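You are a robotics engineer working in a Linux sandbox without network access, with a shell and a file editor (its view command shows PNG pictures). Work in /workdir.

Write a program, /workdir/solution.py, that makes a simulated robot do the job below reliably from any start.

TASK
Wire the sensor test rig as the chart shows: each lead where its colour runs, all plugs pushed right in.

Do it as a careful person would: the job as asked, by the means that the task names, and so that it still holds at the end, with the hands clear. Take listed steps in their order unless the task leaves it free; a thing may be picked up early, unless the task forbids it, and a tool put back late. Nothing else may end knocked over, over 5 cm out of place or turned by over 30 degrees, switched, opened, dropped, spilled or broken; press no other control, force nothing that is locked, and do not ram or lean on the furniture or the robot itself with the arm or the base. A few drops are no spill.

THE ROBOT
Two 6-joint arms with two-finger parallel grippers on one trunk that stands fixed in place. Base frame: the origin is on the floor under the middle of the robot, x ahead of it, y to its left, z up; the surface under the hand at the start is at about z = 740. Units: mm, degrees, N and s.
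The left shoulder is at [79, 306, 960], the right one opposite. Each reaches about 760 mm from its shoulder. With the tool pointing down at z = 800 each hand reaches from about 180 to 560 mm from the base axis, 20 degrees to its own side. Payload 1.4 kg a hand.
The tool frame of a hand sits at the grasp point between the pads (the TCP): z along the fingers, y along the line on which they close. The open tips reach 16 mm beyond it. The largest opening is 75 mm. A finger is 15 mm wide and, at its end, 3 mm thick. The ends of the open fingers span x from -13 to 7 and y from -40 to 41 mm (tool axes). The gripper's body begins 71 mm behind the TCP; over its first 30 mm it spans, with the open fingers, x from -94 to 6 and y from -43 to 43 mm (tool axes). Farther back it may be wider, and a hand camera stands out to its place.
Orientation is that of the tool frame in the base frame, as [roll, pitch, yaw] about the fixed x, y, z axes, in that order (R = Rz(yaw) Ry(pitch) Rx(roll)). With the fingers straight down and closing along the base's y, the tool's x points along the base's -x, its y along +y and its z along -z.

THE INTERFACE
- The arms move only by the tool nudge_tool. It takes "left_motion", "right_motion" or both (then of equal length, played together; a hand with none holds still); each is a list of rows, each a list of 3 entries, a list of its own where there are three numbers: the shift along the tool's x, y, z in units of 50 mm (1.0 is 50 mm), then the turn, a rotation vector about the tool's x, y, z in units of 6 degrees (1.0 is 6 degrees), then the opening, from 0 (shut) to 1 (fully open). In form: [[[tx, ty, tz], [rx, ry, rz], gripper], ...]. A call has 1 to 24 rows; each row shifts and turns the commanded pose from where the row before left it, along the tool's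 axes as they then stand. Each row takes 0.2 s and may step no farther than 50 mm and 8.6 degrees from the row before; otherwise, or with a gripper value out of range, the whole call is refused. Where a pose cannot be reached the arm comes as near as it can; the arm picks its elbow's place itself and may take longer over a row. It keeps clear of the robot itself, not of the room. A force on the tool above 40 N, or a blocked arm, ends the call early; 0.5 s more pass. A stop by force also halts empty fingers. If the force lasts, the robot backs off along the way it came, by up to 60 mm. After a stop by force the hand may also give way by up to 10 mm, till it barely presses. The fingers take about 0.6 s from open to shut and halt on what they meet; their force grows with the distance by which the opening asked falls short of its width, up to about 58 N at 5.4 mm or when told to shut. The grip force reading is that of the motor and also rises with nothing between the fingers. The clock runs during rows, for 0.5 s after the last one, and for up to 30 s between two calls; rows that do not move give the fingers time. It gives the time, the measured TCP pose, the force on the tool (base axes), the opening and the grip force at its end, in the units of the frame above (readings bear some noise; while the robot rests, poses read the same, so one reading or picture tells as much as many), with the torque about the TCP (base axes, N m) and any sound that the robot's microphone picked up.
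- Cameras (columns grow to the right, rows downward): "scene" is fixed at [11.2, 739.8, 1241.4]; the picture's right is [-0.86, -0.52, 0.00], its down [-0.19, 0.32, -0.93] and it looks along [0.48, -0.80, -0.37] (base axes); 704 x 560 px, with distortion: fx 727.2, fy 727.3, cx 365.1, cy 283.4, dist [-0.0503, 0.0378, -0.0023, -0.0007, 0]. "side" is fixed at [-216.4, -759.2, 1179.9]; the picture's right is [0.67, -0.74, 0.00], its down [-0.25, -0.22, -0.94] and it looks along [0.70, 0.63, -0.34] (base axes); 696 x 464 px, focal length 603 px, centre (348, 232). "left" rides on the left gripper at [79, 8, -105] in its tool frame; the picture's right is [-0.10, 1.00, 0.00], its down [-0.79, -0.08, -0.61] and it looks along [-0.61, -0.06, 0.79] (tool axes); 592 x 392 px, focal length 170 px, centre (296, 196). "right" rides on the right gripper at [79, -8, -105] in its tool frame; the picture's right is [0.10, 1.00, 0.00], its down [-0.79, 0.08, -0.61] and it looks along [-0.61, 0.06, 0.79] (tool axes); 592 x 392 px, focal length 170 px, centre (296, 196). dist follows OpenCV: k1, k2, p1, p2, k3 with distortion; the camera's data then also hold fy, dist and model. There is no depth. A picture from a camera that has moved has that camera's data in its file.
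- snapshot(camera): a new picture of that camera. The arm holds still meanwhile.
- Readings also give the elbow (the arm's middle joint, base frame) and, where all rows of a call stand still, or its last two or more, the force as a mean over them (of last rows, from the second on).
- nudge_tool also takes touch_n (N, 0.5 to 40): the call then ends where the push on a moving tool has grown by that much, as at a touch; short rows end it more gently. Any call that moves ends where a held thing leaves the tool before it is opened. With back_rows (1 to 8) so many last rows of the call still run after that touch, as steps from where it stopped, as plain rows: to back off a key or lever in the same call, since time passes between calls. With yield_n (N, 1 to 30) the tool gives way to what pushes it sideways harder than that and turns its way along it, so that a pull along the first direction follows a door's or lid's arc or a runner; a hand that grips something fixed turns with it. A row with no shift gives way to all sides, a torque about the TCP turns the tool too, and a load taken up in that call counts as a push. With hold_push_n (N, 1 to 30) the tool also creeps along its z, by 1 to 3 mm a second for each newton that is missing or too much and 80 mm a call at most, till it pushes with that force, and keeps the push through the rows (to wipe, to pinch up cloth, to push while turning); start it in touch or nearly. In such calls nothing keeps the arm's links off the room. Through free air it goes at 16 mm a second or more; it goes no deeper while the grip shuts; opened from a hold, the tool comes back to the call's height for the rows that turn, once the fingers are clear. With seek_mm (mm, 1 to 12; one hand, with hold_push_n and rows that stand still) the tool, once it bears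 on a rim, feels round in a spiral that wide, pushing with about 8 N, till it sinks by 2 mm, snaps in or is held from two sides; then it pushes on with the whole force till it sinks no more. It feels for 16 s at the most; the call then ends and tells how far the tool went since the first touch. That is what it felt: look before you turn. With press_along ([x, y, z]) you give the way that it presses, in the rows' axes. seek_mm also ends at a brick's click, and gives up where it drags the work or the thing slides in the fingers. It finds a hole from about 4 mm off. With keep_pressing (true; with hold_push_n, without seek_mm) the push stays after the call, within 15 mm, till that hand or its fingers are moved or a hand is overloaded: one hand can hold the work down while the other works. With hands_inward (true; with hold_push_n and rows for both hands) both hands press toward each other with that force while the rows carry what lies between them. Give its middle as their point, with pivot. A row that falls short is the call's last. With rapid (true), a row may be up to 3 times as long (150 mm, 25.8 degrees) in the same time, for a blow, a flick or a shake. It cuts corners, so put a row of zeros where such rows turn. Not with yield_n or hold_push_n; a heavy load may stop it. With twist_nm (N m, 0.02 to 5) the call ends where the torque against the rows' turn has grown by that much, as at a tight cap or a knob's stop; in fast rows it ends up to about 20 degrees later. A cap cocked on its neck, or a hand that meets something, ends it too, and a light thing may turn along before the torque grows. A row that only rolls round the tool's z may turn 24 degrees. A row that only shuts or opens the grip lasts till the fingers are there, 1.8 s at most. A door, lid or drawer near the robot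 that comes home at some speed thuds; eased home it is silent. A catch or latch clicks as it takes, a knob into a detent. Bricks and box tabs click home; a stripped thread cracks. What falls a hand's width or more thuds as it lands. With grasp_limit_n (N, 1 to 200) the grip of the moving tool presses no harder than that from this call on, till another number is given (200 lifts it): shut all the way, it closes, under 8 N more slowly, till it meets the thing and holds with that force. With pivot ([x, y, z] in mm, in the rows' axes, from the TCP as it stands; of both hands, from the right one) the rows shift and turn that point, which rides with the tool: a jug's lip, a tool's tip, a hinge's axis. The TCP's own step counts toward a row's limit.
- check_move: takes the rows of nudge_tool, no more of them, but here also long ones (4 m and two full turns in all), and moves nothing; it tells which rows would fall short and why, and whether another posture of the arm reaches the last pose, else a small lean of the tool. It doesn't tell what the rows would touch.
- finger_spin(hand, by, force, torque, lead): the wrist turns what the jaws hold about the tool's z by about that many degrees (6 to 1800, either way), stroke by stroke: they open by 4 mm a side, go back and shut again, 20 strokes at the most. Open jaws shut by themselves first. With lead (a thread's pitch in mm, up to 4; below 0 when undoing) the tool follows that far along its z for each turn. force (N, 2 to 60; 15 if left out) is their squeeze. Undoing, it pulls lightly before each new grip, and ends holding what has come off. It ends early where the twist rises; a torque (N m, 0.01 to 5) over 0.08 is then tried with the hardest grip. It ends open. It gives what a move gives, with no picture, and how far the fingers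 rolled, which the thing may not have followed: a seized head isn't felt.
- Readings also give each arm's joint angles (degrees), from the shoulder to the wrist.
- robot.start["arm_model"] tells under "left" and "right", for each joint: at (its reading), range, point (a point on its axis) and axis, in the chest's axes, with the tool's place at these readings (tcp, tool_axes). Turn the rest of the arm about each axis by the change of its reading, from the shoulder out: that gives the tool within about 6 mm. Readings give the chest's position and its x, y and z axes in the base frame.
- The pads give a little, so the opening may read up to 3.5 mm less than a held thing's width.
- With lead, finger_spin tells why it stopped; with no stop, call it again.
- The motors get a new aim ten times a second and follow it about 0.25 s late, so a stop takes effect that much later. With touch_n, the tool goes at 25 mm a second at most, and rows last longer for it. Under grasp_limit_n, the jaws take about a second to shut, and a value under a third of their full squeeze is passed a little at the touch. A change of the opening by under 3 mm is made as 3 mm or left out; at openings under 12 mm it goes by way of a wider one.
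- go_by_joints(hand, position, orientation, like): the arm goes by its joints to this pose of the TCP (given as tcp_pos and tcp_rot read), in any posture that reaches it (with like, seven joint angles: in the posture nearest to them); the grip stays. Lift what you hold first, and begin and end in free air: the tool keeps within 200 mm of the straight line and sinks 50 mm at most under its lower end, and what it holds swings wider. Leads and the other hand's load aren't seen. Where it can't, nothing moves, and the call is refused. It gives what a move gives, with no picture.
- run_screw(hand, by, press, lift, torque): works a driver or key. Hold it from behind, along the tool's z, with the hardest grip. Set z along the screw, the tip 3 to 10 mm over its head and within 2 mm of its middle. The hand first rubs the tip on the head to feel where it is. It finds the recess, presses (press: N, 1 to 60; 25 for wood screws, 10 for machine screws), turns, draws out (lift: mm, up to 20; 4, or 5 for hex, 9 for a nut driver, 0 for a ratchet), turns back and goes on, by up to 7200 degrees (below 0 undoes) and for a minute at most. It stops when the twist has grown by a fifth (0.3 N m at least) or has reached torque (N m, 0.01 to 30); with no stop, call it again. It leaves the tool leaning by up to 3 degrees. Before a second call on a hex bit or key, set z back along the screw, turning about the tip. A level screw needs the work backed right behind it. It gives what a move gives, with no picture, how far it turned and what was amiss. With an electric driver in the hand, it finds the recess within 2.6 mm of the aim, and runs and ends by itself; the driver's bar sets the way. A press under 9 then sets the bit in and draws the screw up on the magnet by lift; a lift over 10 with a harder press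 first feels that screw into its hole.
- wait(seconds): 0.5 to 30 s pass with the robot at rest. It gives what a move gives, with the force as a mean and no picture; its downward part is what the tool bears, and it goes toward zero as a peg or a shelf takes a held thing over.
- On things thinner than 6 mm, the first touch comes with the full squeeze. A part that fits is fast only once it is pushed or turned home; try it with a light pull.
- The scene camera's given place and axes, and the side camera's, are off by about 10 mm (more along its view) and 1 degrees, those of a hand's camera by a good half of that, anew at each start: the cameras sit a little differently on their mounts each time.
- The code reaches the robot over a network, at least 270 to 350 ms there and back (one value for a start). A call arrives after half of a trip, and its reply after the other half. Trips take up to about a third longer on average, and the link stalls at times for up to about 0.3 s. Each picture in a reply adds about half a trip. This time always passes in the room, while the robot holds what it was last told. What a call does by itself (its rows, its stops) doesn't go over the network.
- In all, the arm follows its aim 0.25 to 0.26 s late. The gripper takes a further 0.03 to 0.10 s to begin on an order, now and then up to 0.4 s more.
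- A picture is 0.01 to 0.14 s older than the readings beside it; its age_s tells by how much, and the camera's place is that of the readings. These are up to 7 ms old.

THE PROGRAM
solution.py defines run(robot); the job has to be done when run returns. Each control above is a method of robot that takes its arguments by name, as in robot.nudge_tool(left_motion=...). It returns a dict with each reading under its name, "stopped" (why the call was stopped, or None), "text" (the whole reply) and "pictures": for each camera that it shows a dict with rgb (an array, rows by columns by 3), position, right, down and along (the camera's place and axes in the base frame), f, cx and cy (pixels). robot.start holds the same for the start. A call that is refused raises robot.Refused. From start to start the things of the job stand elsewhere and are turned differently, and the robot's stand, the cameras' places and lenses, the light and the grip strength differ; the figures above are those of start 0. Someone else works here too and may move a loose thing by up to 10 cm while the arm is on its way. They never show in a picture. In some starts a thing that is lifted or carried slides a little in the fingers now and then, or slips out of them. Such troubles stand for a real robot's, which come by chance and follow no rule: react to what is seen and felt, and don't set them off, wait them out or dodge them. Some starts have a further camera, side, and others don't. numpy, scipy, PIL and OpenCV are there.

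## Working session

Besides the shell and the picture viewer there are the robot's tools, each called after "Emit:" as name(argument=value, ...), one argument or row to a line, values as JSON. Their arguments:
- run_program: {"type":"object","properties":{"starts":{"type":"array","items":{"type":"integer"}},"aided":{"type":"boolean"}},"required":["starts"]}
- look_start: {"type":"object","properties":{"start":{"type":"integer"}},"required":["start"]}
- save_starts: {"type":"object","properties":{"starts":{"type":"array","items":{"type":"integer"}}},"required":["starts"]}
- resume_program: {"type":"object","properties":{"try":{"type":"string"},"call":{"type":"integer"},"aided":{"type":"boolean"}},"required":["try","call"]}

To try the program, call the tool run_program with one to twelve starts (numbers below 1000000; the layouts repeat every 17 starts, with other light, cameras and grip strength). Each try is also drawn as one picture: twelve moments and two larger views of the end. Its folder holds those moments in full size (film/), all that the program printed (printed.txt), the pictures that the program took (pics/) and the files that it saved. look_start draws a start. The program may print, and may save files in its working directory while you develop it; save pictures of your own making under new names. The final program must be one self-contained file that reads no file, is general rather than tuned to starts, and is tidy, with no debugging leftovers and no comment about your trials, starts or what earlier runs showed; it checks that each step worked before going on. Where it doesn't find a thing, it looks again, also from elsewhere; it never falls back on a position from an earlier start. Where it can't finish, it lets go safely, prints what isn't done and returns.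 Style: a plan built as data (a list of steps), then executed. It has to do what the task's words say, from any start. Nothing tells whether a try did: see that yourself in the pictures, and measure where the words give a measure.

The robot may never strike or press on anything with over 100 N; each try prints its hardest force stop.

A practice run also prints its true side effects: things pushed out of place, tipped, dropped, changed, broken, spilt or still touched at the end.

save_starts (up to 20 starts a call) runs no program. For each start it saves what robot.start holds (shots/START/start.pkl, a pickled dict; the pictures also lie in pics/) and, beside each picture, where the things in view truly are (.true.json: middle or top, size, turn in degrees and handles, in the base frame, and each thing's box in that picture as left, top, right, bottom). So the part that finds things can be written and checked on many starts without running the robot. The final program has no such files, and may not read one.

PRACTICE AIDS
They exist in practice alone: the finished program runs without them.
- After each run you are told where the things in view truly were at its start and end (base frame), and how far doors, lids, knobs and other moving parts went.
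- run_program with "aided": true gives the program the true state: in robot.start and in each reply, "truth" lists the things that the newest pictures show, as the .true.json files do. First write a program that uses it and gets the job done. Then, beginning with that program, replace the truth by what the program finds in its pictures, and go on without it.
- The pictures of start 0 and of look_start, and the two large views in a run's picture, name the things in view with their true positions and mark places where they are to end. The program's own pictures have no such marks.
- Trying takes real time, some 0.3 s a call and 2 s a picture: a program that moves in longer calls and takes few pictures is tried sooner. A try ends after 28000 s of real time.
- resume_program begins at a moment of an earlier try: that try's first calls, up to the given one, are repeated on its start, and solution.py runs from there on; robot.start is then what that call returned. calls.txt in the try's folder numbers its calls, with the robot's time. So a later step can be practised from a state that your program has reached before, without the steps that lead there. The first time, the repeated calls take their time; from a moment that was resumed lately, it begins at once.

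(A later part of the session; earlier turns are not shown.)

```bash
cd /workdir; cat dev/core1.py
```

```text
import cv2
import numpy as np
from scipy.spatial.transform import Rotation

X, Y, Z = np.eye(3)
SIDE = {"left": 1, "right": -1}
COLOURS = dict(red=(190, 50, 45), blue=(50, 90, 190), black=(45, 45, 45), yellow=(225, 180, 35),
               supply=(125, 125, 125), meter=(190, 100, 35), cradle=(170, 160, 120), lcd=(120, 130, 100),
               board=(165, 165, 165), wood=(200, 155, 90), shade=(100, 100, 100), light=(150, 150, 150))
BOXES = {
    "supply": dict(y=145, half=65, sockets={"WAKE": (40, "blue"), "0V": (0, "black"), "+3V": (-40, "red")},
                   lcd=(-5.7, -59, 62.4)),
    "meter": dict(y=0, half=50, sockets={"IN": (20, "red"), "OUT": (-20, "black")}, lcd=(-5.7, -45, 64.0)),
    "cradle": dict(y=-145, half=65, sockets={"+3V": (40, "red"), "0V": (0, "black"), "WAKE": (-40, "blue")},
                   lcd=(-5.8, -59, 62.8)),
}
FACE_X, BOX_TOP, SOCKET_Z, RING_R = -50.0, 85.0, 31.5, 9.3
BOARD = (-259.4, 68.3, 398.3)
TILT = 31.0


def rot(vector):
    return cv2.Rodrigues(np.asarray(vector, float))[0]


def rotvec(matrix):
    return Rotation.from_matrix(matrix).as_rotvec()


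def turn(axis, degrees):
    return rot(axis * np.radians(degrees))


def unit(v):
    return v / (np.linalg.norm(v, axis=-1, keepdims=True) + 1e-12)


def frame(origin, axes=np.eye(3)):
    T = np.eye(4)
    T[:3, :3], T[:3, 3] = axes, origin
    return T


def nudge(v):
    return frame(v[:3], rot(np.radians(v[3:6])))


def apply(T, points):
    return np.asarray(points, float) @ T[:3, :3].T + T[:3, 3]


def inverse(T):
    return frame(-T[:3, :3].T @ T[:3, 3], T[:3, :3].T)


def difference(A, B):
    """Shift (mm) and turn (rad) that lead from pose B to pose A."""
    return np.r_[A[:3, 3] - B[:3, 3], rotvec(A[:3, :3] @ B[:3, :3].T)]


def hand_axes(yaw=0.0, tilt=TILT, roll=0.0):
    return turn(Z, yaw) @ turn(X, roll) @ turn(Y, 180 - tilt)


class Chain:
    USED = [0, 1, 3, 4, 5, 6]

    def __init__(self, start, name):
        model, chest = start["arm_model"][name], np.array(start["chest position"])
        self.at = np.array(model["at"])[self.USED]
        self.low, self.high = np.array(model["range"])[self.USED].T
        self.points = np.array(model["point"])[self.USED] + chest
        self.axes = unit(np.array(model["axis"])[self.USED])
        self.tool = frame(model["tcp"] + chest, Rotation.from_matrix(np.array(model["tool_axes"]).T).as_matrix())

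    def forward(self, q):
        R, t, points, axes = np.eye(3), np.zeros(3), [], []
        for point, axis, angle in zip(self.points, self.axes, q - self.at):
            points.append(R @ point + t)
            axes.append(R @ axis)
            R = R @ turn(axis, angle)
            t = points[-1] - R @ point
        return frame(t, R) @ self.tool, np.array(points), np.array(axes)

    def solve(self, goal, q):
        for _ in range(60):
            T, points, axes = self.forward(q)
            miss = difference(goal, T) * [1, 1, 1, 200, 200, 200]
            if np.abs(miss).max() < 0.01:
                break
            J = np.c_[np.cross(axes, T[:3, 3] - points), 200 * axes].T
            step = np.degrees(np.linalg.solve(J.T @ J + 25 * np.eye(6), J.T @ miss))
            q = np.clip(q + step * min(1, 15 / np.abs(step).max()), self.low, self.high)
        return q, np.linalg.norm(miss)

    def levers(self, q):
        T, points, axes = self.forward(q)
        hand = 0.8 * points[5] + 0.2 * T[:3, 3]
        masses = [(1.5, points[1:3].mean(0)), (1.0, points[2:4].mean(0)), (0.8, points[3:5].mean(0)), (0.9, hand)]
        return np.array([sum(-0.0098 * m * axes[j] @ np.cross(c - points[j], Z) for m, c in masses[j - 1:])
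                         for j in (1, 2, 3)])


class Edges:
    """Sample points on known edges: place, direction, outward side, colour step, weight, facing, owner."""

    def __init__(self):
        self.rows = []

    def add(self, point, along, out, inside, outside, weight=1.0, facing=(0, 0, 0), owner=0):
        step = np.subtract(COLOURS[outside], COLOURS[inside])
        self.rows.append(np.r_[point, unit(np.array(along, float)), out, step, weight, facing, owner])

    def line(self, a, b, count, *rest, **more):
        for t in (np.arange(count) + 0.5) / count:
            self.add(np.add(a, t * np.subtract(b, a)), np.subtract(b, a), *rest, **more)

    def done(self):
        rows = np.array(self.rows)
        self.points, self.along, self.out, self.step = np.split(rows[:, :12], 4, axis=1)
        self.weight, self.facing, self.owner = rows[:, 12], rows[:, 13:16], rows[:, 16].astype(int)
        return self


def rig_edges():
    e = Edges()
    for k, (name, box) in enumerate(BOXES.items()):
        half, front = box["half"], dict(facing=-X, owner=k)
        for y, colour in box["sockets"].values():
            for a in np.arange(20) * np.pi / 10:
                out = np.cos(a) * Y + np.sin(a) * Z
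                e.add([FACE_X, y, SOCKET_Z] + RING_R * out, np.cross(X, out), out, colour, name, 1.0, **front)
        left, right, low = box["lcd"]
        e.line((FACE_X, left - 2, low), (FACE_X, right + 3, low), 6, -Z, "lcd", name, 0.4, **front)
        e.line((FACE_X, left, 66), (FACE_X, left, 78), 3, Y, "lcd", name, 0.4, **front)
        e.line((FACE_X + 1.7, half - 6, 0), (FACE_X + 1.7, 6 - half, 0), 14, -Z, name, "board", 0.5, **front)
        e.line((FACE_X, half - 6, 81.7), (FACE_X, 6 - half, 81.7), 10, Z, "shade", "light", 0.15, **front)
        for s in (1, -1):
            e.line((-44, s * half, 2), (44, s * half, 2), 9, -Z, "shade", "light", 0.2, s * Y, k)
    near, far, half = BOARD
    rim = ("board", "wood", 0.6, Z, len(BOXES))
    for s in (1, -1):
        e.line((near + 5, s * half, 0), (far - 4, s * half, 0), 30, s * Y, *rim)
        e.line((far, s * 235, 0), (far, s * (half - 4), 0), 16, X, *rim)
    e.line((near, 5 - half, 0), (near, half - 5, 0), 40, -X, *rim)
    return e.done()


def finger_edges(width):
    e = Edges()
    for s in (1, -1):
        outer = [(7.2, 2.8, 12.8), (7.2, 7.2, -12), (7.2, 7.8, -14), (7.2, 18.3, -39)]
        inner = [(-8.3, 0, 10.8), (-17.2, 0, 0), (-29.1, 0, -20), (-42, 0, -38)]
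        tip = [(7.2, 0.8, 14), (7.2, 1.8, 14)]
        for corners, spans, out in ((outer, [(0, 8), (2, 14)], s * Y), (inner, [(0, 5), (1, 6), (2, 6)], -s * Y),
                                    (tip, [(0, 2)], Z)):
            corners = (np.array(corners) + width / 2 * Y) * [1, s, 1]
            for k, count in spans:
                e.line(corners[k], corners[k + 1], count, out, "black", "shade")
    return e.done()


def finger_hulls(width):
    finger = np.array([(7.2, 0, 14), (7.2, 2.6, 14), (-6, 0, 14), (7.2, 7.4, -13), (7.2, 0, -13), (-25, 0, -13)])
    root = np.r_[finger[3:], [(7.2, 29, -62), (7.2, 0, -62), (-65, 0, -62), (-65, 29, -62)]]
    hulls = [(part + width / 2 * Y) * [1, s, 1] for part in (finger, root) for s in (1, -1)]
    return hulls + [block((-94, -48, -130), (7, 48, -58))]


def block(low, high):
    return np.array([(x, y, z) for x in (low[0], high[0]) for y in (low[1], high[1]) for z in (low[2], high[2])], float)


class Picture:
    def __init__(self, data, pose):
        self.rgb = data["rgb"].astype(np.float32)
        self.f, self.centre = data["f"], np.array([data["cx"], data["cy"]]) - 0.5
        self.pose = pose
        self.blocked = np.zeros(self.rgb.shape[:2], np.uint8)

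    def project(self, points, pose=None):
        pose = self.pose if pose is None else pose
        local = (points - pose[:3, 3]) @ pose[:3, :3]
        return self.f * local[..., :2] / np.maximum(local[..., 2:], 5.0) + self.centre

    def sample(self, uv, image=None):
        image = self.rgb if image is None else image
        flat = uv.reshape(-1, uv.shape[-2], 2).astype(np.float32)
        values = cv2.remap(image, flat[..., 0], flat[..., 1], cv2.INTER_LINEAR, borderMode=cv2.BORDER_REPLICATE)
        return values.reshape(uv.shape[:-1] + image.shape[2:])

    def cover(self, hulls, margin, pose=None, mask=None):
        mask = self.blocked if mask is None else mask
        for hull in hulls:
            outline = cv2.convexHull(np.clip(self.project(hull, pose), -4000, 4000).round().astype(np.int32))
            cv2.fillConvexPoly(mask, outline, 1)
            if margin:
                cv2.polylines(mask, [outline], True, 1, 2 * margin)

    def shows(self, uv):
        height, width = self.blocked.shape
        inside = (uv > 4).all(-1) & (uv[..., 0] < width - 5) & (uv[..., 1] < height - 5)
        at = np.where(inside[..., None], uv, 0).round().astype(int)
        return inside & (self.blocked[at[..., 1], at[..., 0]] == 0)

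    def find_edges(self, points, along, out, step, reach, pose=None):
        """Seeks each edge across its run; gives found or not, the pixel and the normal."""
        uv = self.project(points, pose)
        run = self.project(points + along, pose) - uv
        normal = unit(run[:, ::-1] * [1, -1])
        normal *= np.sign(((self.project(points + out, pose) - uv) * normal).sum(1))[:, None]
        s = np.arange(-reach - 1.5, reach + 1.6, 0.5)
        profile = (self.sample(uv[:, None] + s[:, None] * normal[:, None]) * unit(step)[:, None]).sum(-1)
        rise, s = profile[:, 4:] - profile[:, :-4], s[2:-2]
        k = (rise * np.exp(-0.5 * (s / reach) ** 2)).argmax(1).clip(1, len(s) - 2)
        a, b, c = (rise[np.arange(len(k)), k + d] for d in (-1, 0, 1))
        offset = s[k] + 0.5 * np.clip(0.5 * (a - c) / np.minimum(a - 2 * b + c, -1e-6), -1, 1)
        found = (b > np.maximum(6, 0.12 * np.linalg.norm(step, axis=1))) & (b >= a) & (b >= c)
        return found, uv + offset[:, None] * normal, normal

    def whiten(self):
        grid = np.array([(x, y, 0.0) for x in np.linspace(-230, 40, 12) for y in np.linspace(-370, 370, 40)
                         if x < -80 or abs(y) > 235])
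        uv = self.project(grid)
        colours = self.sample(uv[self.shows(uv)][None])[0]
        grey = colours[np.ptp(np.log(colours + 5), axis=1) <= np.percentile(np.ptp(np.log(colours + 5), axis=1), 70)]
        self.rgb *= (COLOURS["board"] / np.median(grey, 0)).astype(np.float32)


def slopes(function, x, steps):
    base = function(x)
    return base, np.array([(function(x + step * e) - base) / step for step, e in zip(steps, np.eye(len(x)))]).T


class Hand:
    PLAY = np.array([0.17, 0.07, 0.04, 0.05, 0.06, 0.04])
    SLACK = np.array([0.5, 1.2, 1.0, 0.9, 0.9, 0.8])

    def __init__(self, name, start):
        self.name, self.chain, s = name, Chain(start, name), SIDE[name]
        axes = np.array([(-0.0973 * s, 0.9953, 0), (-0.787, -0.077 * s, -0.612), (-0.609, -0.0595 * s, 0.791)]).T
        self.mount = frame((79, 8 * s, -104.5), Rotation.from_matrix(axes).as_matrix())
        self.link = self.q = None
        self.read(start)
        self.aim, self.opening, self.heading, self.seen_at = self.read_pose, self.width, np.zeros(6), None

    def read(self, reply):
        name = self.name
        self.read_pose = frame(reply[name + "_tcp_pos"],
                               Rotation.from_euler("xyz", reply[name + "_tcp_rot"], degrees=True).as_matrix())
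        self.q = self.chain.solve(self.read_pose, np.array(reply[name + "_joint angles"])[Chain.USED])[0]
        self.link = self.q if self.link is None else np.clip(self.link, self.q - self.PLAY, self.q + self.PLAY)
        self.width, self.force = reply[name + "_gripper_width"], np.array(reply[name + "_contact_force"])


class Estimate:
    """Kalman filter over the rig's place, the boxes' places and the errors of both arms."""
    RIG, BOX = slice(0, 4), slice(4, 13)
    ARM = {"left": slice(13, 34), "right": slice(34, 55)}
    LOCAL = np.array([0.8, 0.8, 0.8, 0.15, 0.2, 0.15])

    def __init__(self):
        arm = np.r_[0.7, 1, 1, 3, 2, 2, [9] * 3, [1.2] * 3, 0.07, 0.07, 0.3, self.LOCAL]
        self.x = np.zeros(55)
        self.x[self.RIG] = 470, -70, 751, 0
        for name in SIDE:
            self.x[self.ARM[name]][12:15] = 0.07, 0.08, 0.25
        self.P = np.diag(np.r_[90, 130, 8, 4, [1.0, 1.0, 0.4] * 3, arm, arm] ** 2)
        self.edges = rig_edges()

    def box(self, name, x=None):
        k = list(BOXES).index(name)
        dx, dy, yaw = (self.x if x is None else x)[self.BOX][3 * k:3 * k + 3]
        return frame((dx, BOXES[name]["y"] + dy, 0), turn(Z, yaw))

    def socket(self, box, label):
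        return self.box(box) @ frame((FACE_X, BOXES[box]["sockets"][label][0], SOCKET_Z))

    def parts(self, hand, levers, x):
        rig, arm = x[self.RIG], x[self.ARM[hand.name]]
        bend = arm[:6] + np.r_[0, arm[12:15] * levers, 0, 0]
        return inverse(frame(rig[:3], turn(Z, rig[3]))), bend, nudge(arm[6:12]) @ nudge(arm[15:21])

    def pose(self, hand, x=None, levers=None):
        levers = hand.chain.levers(hand.link) if levers is None else levers
        stand, bend, tail = self.parts(hand, levers, self.x if x is None else x)
        return stand @ hand.chain.forward(hand.link + bend)[0] @ tail

    def joints(self, hand, goal, q=None):
        q = hand.q if q is None else q
        for _ in range(2):
            stand, bend, tail = self.parts(hand, hand.chain.levers(q), self.x)
            q, miss = hand.chain.solve(inverse(stand) @ goal @ inverse(tail), q + bend)
            q = q - bend
        return q, miss

    def age(self, hand):
        here = hand.read_pose[:3, 3]
        moved = 1e3 if hand.seen_at is None else np.linalg.norm(here - hand.seen_at)
        keep, hand.seen_at = 0.93 * np.exp(-moved / 150), here
        local = np.arange(55)[self.ARM[hand.name]][15:]
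        self.x[local] *= keep
        self.P[local] *= keep
        self.P[:, local] *= keep
        self.P[local, local] += (1 - keep ** 2) * self.LOCAL ** 2
        boxes = np.arange(55)[self.BOX]
        self.P[boxes, boxes] += np.tile([0.1, 0.1, 0.05], 3) ** 2

    def placed(self, x):
        e = self.edges
        poses = np.array([self.box(name, x) for name in BOXES] + [np.eye(4)])[e.owner]
        spin = lambda v: np.einsum("nij,nj->ni", poses[:, :3, :3], v)
        return spin(e.points) + poses[:, :3, 3], spin(e.along), spin(e.out), spin(e.facing), poses[:, :3, 3]

    def behind_boxes(self, eye, points, x=None):
        hidden = np.zeros(points.shape[:-1], bool)
        for name, box in BOXES.items():
            local = inverse(self.box(name, x))
            start = apply(local, eye)
            ray = apply(local, points) - start + 1e-9
            a = (np.array([-49, 1 - box["half"], 2.5]) - start) / ray
            b = (np.array([49, box["half"] - 1, BOX_TOP - 1]) - start) / ray
            enter, leave = np.minimum(a, b).max(-1), np.maximum(a, b).min(-1)
            hidden |= (enter < leave) & (enter < 0.99) & (leave > 0)
        return hidden

    def camera_slopes(self, hand, x, levers):
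        camera = self.pose(hand, x, levers) @ hand.mount
        J = np.zeros((6, 55))
        for k in np.r_[np.arange(55)[self.RIG], np.arange(55)[self.ARM[hand.name]]]:
            J[:, k] = difference(self.pose(hand, x + 0.01 * np.eye(55)[k], levers) @ hand.mount, camera) / 0.01
        return J

    def descend(self, hand, picture, x, J, levers, points, pixels, normals, weights, scale, owner=None, pivots=None):
        """One Gauss-Newton step; points are to fall on the lines through pixels."""
        camera = self.pose(hand, x, levers) @ hand.mount
        misfit = lambda p: ((picture.project(p, camera) - pixels) * normals).sum(1)
        r = misfit(points)
        G = np.array([(misfit(points + 0.01 * e) - r) / 0.01 for e in np.eye(3)]).T
        H = -np.c_[G, np.cross(points - camera[:3, 3], G)] @ J
        if owner is not None:
            for k in range(len(BOXES)):
                own = owner == k
                swing = np.radians(np.cross(points[own] - pivots[own], G[own])[:, 2])
                H[own, 4 + 3 * k:7 + 3 * k] = np.c_[G[own, :2], swing]
        w = weights / (1 + (r / scale) ** 2)
        prior = np.linalg.inv(self.P)
        information = prior + H.T @ (w[:, None] * H)
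        return x - np.linalg.solve(information, H.T @ (w * r) + prior @ (x - self.x)), information, r

    def fit(self, hand, picture, x, reaches):
        e, levers = self.edges, hand.chain.levers(hand.link)
        J = self.camera_slopes(hand, x, levers)
        for reach in reaches:
            camera = self.pose(hand, x, levers) @ hand.mount
            points, along, out, facing, _ = self.placed(x)
            eye = camera[:3, 3]
            seen = (picture.shows(picture.project(points, camera)) & ((unit(eye - points) * facing).sum(1) > 0.15)
                    & ((points - eye) @ camera[:3, 2] > 30) & ~self.behind_boxes(eye, points, x))
            found, pixels, normals = picture.find_edges(points, along, out, e.step, reach, camera)
            use = found & seen
            for _ in range(3):
                points, _, _, _, pivots = self.placed(x)
                x, information, r = self.descend(hand, picture, x, J, levers, points[use], pixels[use], normals[use],
                                                 4 * e.weight[use] * min(1, 4 / reach ** 2), 0.25 * reach,
                                                 e.owner[use], pivots[use])
        good = np.zeros(len(use), bool)
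        good[use] = np.abs(r) < 0.7
        return dict(x=x, information=information, good=good, seen=seen, score=e.weight[good].sum(),
                    share=e.weight[good].sum() / max(e.weight[seen].sum(), 1))

    def guesses(self, hand, picture):
        """States that put a box's red and blue rings on a fitting pair of blobs."""
        r, g, b = np.moveaxis(cv2.GaussianBlur(picture.rgb, (0, 0), 0.8), 2, 0)
        blobs = {}
        for colour, mask in (("red", (r > 1.6 * g) & (g < 1.6 * b) & (r > 50)), ("blue", (b > 1.4 * r) & (b > 45))):
            _, _, stats, centres = cv2.connectedComponentsWithStats(mask.astype(np.uint8))
            blobs[colour] = [(c, np.sqrt(s[4])) for s, c in zip(stats[1:], centres[1:])
                             if 12 < s[4] < 900 and s[4] > 0.45 * s[2] * s[3]]
        levers = hand.chain.levers(hand.link)
        J = self.camera_slopes(hand, self.x, levers)
        for (red, size), (blue, other) in ((a, b) for a in blobs["red"] for b in blobs["blue"]):
            if not (0.5 < size / other < 2 and 3 < np.linalg.norm(red - blue) / max(size, other) < 10):
                continue
            for box in ("supply", "cradle"):
                points = np.repeat([self.socket(box, label)[:3, 3] for label in ("+3V", "WAKE")], 2, axis=0)
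                x = self.x
                for _ in range(6):
                    x, _, r = self.descend(hand, picture, x, J, levers, points, np.repeat([red, blue], 2, axis=0),
                                           np.tile(np.eye(2), (2, 1)), np.ones(4), 1e3)
                if np.abs(r).max() < 3 and (x - self.x) @ np.linalg.solve(self.P, x - self.x) < 40:
                    yield x

    def update(self, hand, picture):
        """Fits the rig to a hand's picture and learns from it; tells whether that worked."""
        self.age(hand)
        best = self.fit(hand, picture, self.x, (5, 3, 2, 2))
        if best["share"] < 0.55:
            for x in self.guesses(hand, picture):
                best = max(best, self.fit(hand, picture, x, (8, 6, 4, 3, 2)), key=lambda f: f["score"])
            best = self.fit(hand, picture, best["x"], (3, 2, 2))
        picture.fit = best
        if best["share"] < 0.45 or best["score"] < 8:
            return False
        self.x, self.P = best["x"], np.linalg.inv(best["information"])
        picture.pose = self.pose(hand) @ hand.mount
        return True


def fit_mount(hand, shots):
    """Finds the camera's place on the hand from the outline of the fingers in (picture, width) pairs."""
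    nominal = hand.mount
    mount = lambda x: frame(nominal[:3, 3] + x[:3], rot(np.radians(x[3:6])) @ nominal[:3, :3])
    models = [(picture, finger_edges(width)) for picture, width in shots]
    shifts = np.mgrid[-14:15:2, -12:13:1.5, -14:15:2].reshape(3, -1).T
    score = 0
    for picture, e in models:
        grey = np.log(cv2.GaussianBlur(picture.rgb.mean(2), (0, 0), 0.8) + 10)
        inner, outer = (picture.sample(picture.project(e.points + d * e.out - shifts[:, None], nominal), grey)
                        for d in (-1.5, 1.5))
        score += np.clip(outer - inner, -0.3, 0.7).mean(1)
    x = np.r_[shifts[score.argmax()], 0, 0, 0, 0]
    prior = 1 / np.array([5, 5, 5, 0.45, 0.45, 0.45, 0.4]) ** 2
    for reach in (4, 3, 2, 2, 2):
        hits = [picture.find_edges(e.points, e.along, e.out, e.step, reach, mount(x)) for picture, e in models]
        misfit = lambda v: np.concatenate([((picture.project(e.points, mount(v)) - pixels) * normals).sum(1)[found]
                                           for (picture, e), (found, pixels, normals) in zip(models, hits)]) + v[6]
        r, J = slopes(misfit, x, [0.01] * 7)
        w = 6 / (1 + (r / (0.25 * reach)) ** 2)
        x = x - np.linalg.solve(J.T @ (w[:, None] * J) + np.diag(prior), J.T @ (w * r) + prior * x)
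    return mount(x), (np.abs(r) < 0.6).sum() / sum(len(e.points) for _, e in models), x
```

```bash
cd /workdir; cat dev/t1.py; cat dev/lib0.py; cat solution.py; ls runs shots dev
```

```text
from core1 import *
import pickle,time
np.set_printoptions(suppress=True,linewidth=200,precision=2)
for s in (2,4,16):
    L=pickle.load(open(f'../runs/003_start{s}/log.pkl','rb'));st=L[0][1]
    H={n:Hand(n,st) for n in SIDE};E=Estimate()
    for n,h in H.items():
        first=[r['pictures'][n] for tag,r,c in L if tag=='snap' and n in r['pictures']][0]
        h.mount,q,x=fit_mount(h,[(Picture(st['pictures'][n],None),75),(Picture(first,None),L[3][1][n+'_gripper_width'])]);print(n,q,x)
    out=[];t0=time.time()
    for tag,r,c in L[1:]:
        if tag!='snap':
            for h in H.values(): h.read(r)
            continue
        (n,d),=r['pictures'].items();h=H[n];T0=E.pose(h)
        p=Picture(d,T0@h.mount);p.cover(finger_hulls(h.width),3,h.mount);p.whiten()
        ok=E.update(h,p);dd=difference(E.pose(h),T0);dd[3:]=np.degrees(dd[3:]);out.append(np.r_[dd,p.fit['share'],p.fit['score'],ok])
    out=np.array(out);print(s,time.time()-t0,len(out));print(out[:4],out[out[:,-1]==0]);big=np.abs(out[:,:3]).max(1)>4;print(np.flatnonzero(big),'rms',np.sqrt((out[~big,:6]**2).mean(0)),'share',np.percentile(out[:,6],[0,10,50]));print(E.x[:13])
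import numpy as np, pickle, time
from scipy.spatial.transform import Rotation as Rot
def rv(v): return Rot.from_rotvec(v).as_matrix()
def rpy(a): return Rot.from_euler('xyz',a,degrees=True).as_matrix()
def tool(yaw,tilt):
    t=np.radians(tilt)
    R=np.array([[-np.cos(t),0,np.sin(t)],[0,1,0],[-np.sin(t),0,-np.cos(t)]])
    return rv([0,0,np.radians(yaw)])@R
LOG=[]
class Bot:
    def __init__(s,robot):
        s.r=robot; s.last=robot.start; s.cmd={}; s.g={}
        for h in ('left','right'):
            s.cmd[h]=s.pose(h); s.g[h]=s.last[h+'_gripper_width']/75
        s.log('start',robot.start)
    def log(s,tag,r):
        LOG.append((tag,dict(r),{h:s.cmd[h] for h in s.cmd}))
    def save(s): pickle.dump(LOG,open('log.pkl','wb'))
    def pose(s,h): return np.array(s.last[h+'_tcp_pos']),rpy(s.last[h+'_tcp_rot'])
    def rows(s,h,p,R,g=None,step=30,rstep=6,n=None):
        p0,R0=s.cmd[h]; p=np.array(p,float)
        if g is not None: s.g[h]=g
        w=Rot.from_matrix(R0.T@R).as_rotvec()
        n=n or int(max(1,np.ceil(np.linalg.norm(p-p0)/step),np.ceil(np.degrees(np.linalg.norm(w))/rstep)))
        out=[];Rc=R0
        for i in range(n):
            out.append([list(Rc.T@(p-p0)/n/50),list(np.degrees(w)/n/6),float(min(1,s.g[h]))]); Rc=Rc@rv(w/n)
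        s.cmd[h]=(p,R)
        return out
    def move(s,h,p,R=None,g=None,step=30,n=None,still=0,tag='move',**kw):
        R=s.cmd[h][1] if R is None else R
        rows=s.rows(h,p,R,g,step,n=n)+[[[0,0,0],[0,0,0],float(min(1,s.g[h]))]]*still
        t=time.time()
        s.last=s.r.nudge_tool(**{h+'_motion':rows},**kw)
        s.log(tag,s.last); s.show(h,tag,t)
        return s.last
    def show(s,h,tag,t=None):
        p,R=s.pose(h); r=s.last
        print(tag,h,'t',r['clock'],'cmd',s.cmd[h][0].round(1),'err',(p-s.cmd[h][0]).round(1),np.degrees(Rot.from_matrix(R@s.cmd[h][1].T).as_rotvec()).round(1),'F',r[h+'_contact_force'],'w',r[h+'_gripper_width'],r[h+'_grip_force'],r['stopped'],list(r.get('pictures',{})),'rt %.1f'%(time.time()-t) if t else '')
    def snap(s,c,tag='snap'):
        r=s.r.snapshot(camera=c); s.log(tag,r); return r
import numpy as np, pickle, time
from scipy.spatial.transform import Rotation as Rot
def rv(v): return Rot.from_rotvec(v).as_matrix()
def rpy(a): return Rot.from_euler('xyz',a,degrees=True).as_matrix()
def tool(yaw,tilt):
    t=np.radians(tilt)
    R=np.array([[-np.cos(t),0,np.sin(t)],[0,1,0],[-np.sin(t),0,-np.cos(t)]])
    return rv([0,0,np.radians(yaw)])@R
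LOG=[]
class Bot:
    def __init__(s,robot):
        s.r=robot; s.last=robot.start; s.cmd={}; s.g={}
        for h in ('left','right'):
            s.cmd[h]=s.pose(h); s.g[h]=s.last[h+'_gripper_width']/75
        s.log('start',robot.start)
    def log(s,tag,r):
        LOG.append((tag,dict(r),{h:s.cmd[h] for h in s.cmd}))
    def save(s): pickle.dump(LOG,open('log.pkl','wb'))
    def pose(s,h): return np.array(s.last[h+'_tcp_pos']),rpy(s.last[h+'_tcp_rot'])
    def rows(s,h,p,R,g=None,step=30,rstep=6,n=None):
        p0,R0=s.cmd[h]; p=np.array(p,float)
        if g is not None: s.g[h]=g
        w=Rot.from_matrix(R0.T@R).as_rotvec()
        n=n or int(max(1,np.ceil(np.linalg.norm(p-p0)/step),np.ceil(np.degrees(np.linalg.norm(w))/rstep)))
        out=[];Rc=R0
        for i in range(n):
            out.append([list(Rc.T@(p-p0)/n/50),list(np.degrees(w)/n/6),float(min(1,s.g[h]))]); Rc=Rc@rv(w/n)
        s.cmd[h]=(p,R)
        return out
    def move(s,h,p,R=None,g=None,step=30,n=None,still=0,tag='move',**kw):
        R=s.cmd[h][1] if R is None else R
        rows=s.rows(h,p,R,g,step,n=n)+[[[0,0,0],[0,0,0],float(min(1,s.g[h]))]]*still
        t=time.time()
        s.last=s.r.nudge_tool(**{h+'_motion':rows},**kw)
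        s.log(tag,s.last); s.show(h,tag,t)
        return s.last
    def show(s,h,tag,t=None):
        p,R=s.pose(h); r=s.last
        print(tag,h,'t',r['clock'],'cmd',s.cmd[h][0].round(1),'err',(p-s.cmd[h][0]).round(1),np.degrees(Rot.from_matrix(R@s.cmd[h][1].T).as_rotvec()).round(1),'F',r[h+'_contact_force'],'w',r[h+'_gripper_width'],r[h+'_grip_force'],r['stopped'],list(r.get('pictures',{})),'rt %.1f'%(time.time()-t) if t else '')
    def snap(s,c,tag='snap'):
        r=s.r.snapshot(camera=c); s.log(tag,r); return r
def run(robot):
    b=Bot(robot)
    T=[t for t in robot.start['truth'] if t['name'].endswith('plug')]
    c=np.mean([t['centre'] for t in T],0); xm,ym=c[0]-17,c[1]
    print(len(T),xm,ym)
    rng=np.random.default_rng(int(abs(xm*7+ym)))
    park={'left':[300,380,980],'right':[300,-380,980]}
    for h in park: b.move(h,park[h],tool(0,25),0.4)
    for h,sg in (('left',1),('right',-1)):
        ys=[335,255,200,145,105,20,-20,-105]
        for y in ys:
            Y=ym+sg*y
            if sg*Y<-80: continue
            if y>240:
                b.move(h,[xm-100,Y,900],tool(0,30)); b.snap(h)
                yy=ym+sg*max(y,290)
                b.move(h,[xm-100,yy,840],tool(0,30))
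                b.move(h,[xm-10,yy,815],tool(rng.uniform(-10,10),30)); b.snap(h)
                b.move(h,[xm-120,yy,840],tool(0,30)); b.snap(h)
            else:
                b.move(h,[xm-130,Y,rng.uniform(850,900)],tool(rng.uniform(-25,25),rng.uniform(15,35))); b.snap(h)
                b.move(h,[xm-115,Y,825],tool(0,30)); b.snap(h)
                b.move(h,[xm-115,Y,800],tool(0,30)); b.snap(h)
                b.move(h,[xm-125,Y,825],tool(0,30)); b.snap(h)
        b.move(h,[xm-150,b.cmd[h][0][1],960])
        b.move(h,park[h],tool(0,25)); b.snap(h)
    b.save()
dev:
arm1.py
ba1.py
core1.py
face.npy
fin1.py
fit1.py
fits.pkl
fits2.pkl
fr1.py
kin.py
lib0.py
t1.py
vis0.py

runs:
002_start2
003_start16
003_start2
003_start4

shots:
0
1
10
11
12
13
14
15
16
2
3
4
5
6
7
8
9
```

View /workdir/start0/pics/000_scene.png

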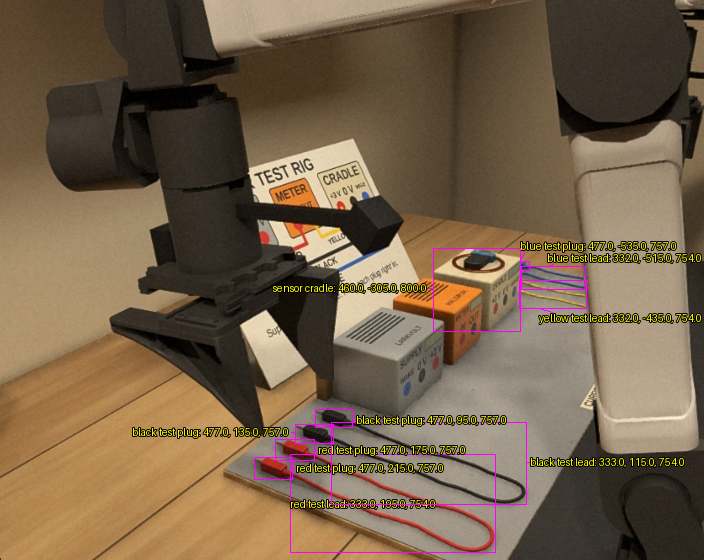

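```bash
cd /workdir; ls runs/003_start2/pics | head -70 | tr '\n' ' '; python3 -c "
import cv2,glob,numpy as np
f=sorted(glob.glob('runs/003_start2/pics/*left.png'))
print(len(f))
ims=[cv2.imread(x) for x in [f[1],f[2],f[3],f[5],f[8],f[9]]]
cv2.imwrite('pics/z.png',np.vstack([np.hstack(ims[i:i+2]) for i in (0,2,4)]))
"
```

```text
000_left.json 000_left.png 000_right.json 000_right.png 000_scene.json 000_scene.png 000_side.json 000_side.png 005_left.json 005_left.png 008_left.json 008_left.png 011_left.json 011_left.png 013_left.json 013_left.png 017_left.json 017_left.png 019_left.json 019_left.png 021_left.json 021_left.png 024_left.json 024_left.png 026_left.json 026_left.png 028_left.json 028_left.png 031_left.json 031_left.png 033_left.json 033_left.png 035_left.json 035_left.png 037_left.json 037_left.png 040_left.json 040_left.png 042_left.json 042_left.png 044_left.json 044_left.png 047_left.json 047_left.png 049_left.json 049_left.png 051_left.json 051_left.png 054_left.json 054_left.png 056_left.json 056_left.png 058_left.json 058_left.png 060_left.json 060_left.png 063_left.json 063_left.png 065_left.json 065_left.png 069_left.json 069_left.png 072_right.json 072_right.png 075_right.json 075_right.png 078_right.json 078_right.png 080_right.json 080_right.png 28
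```

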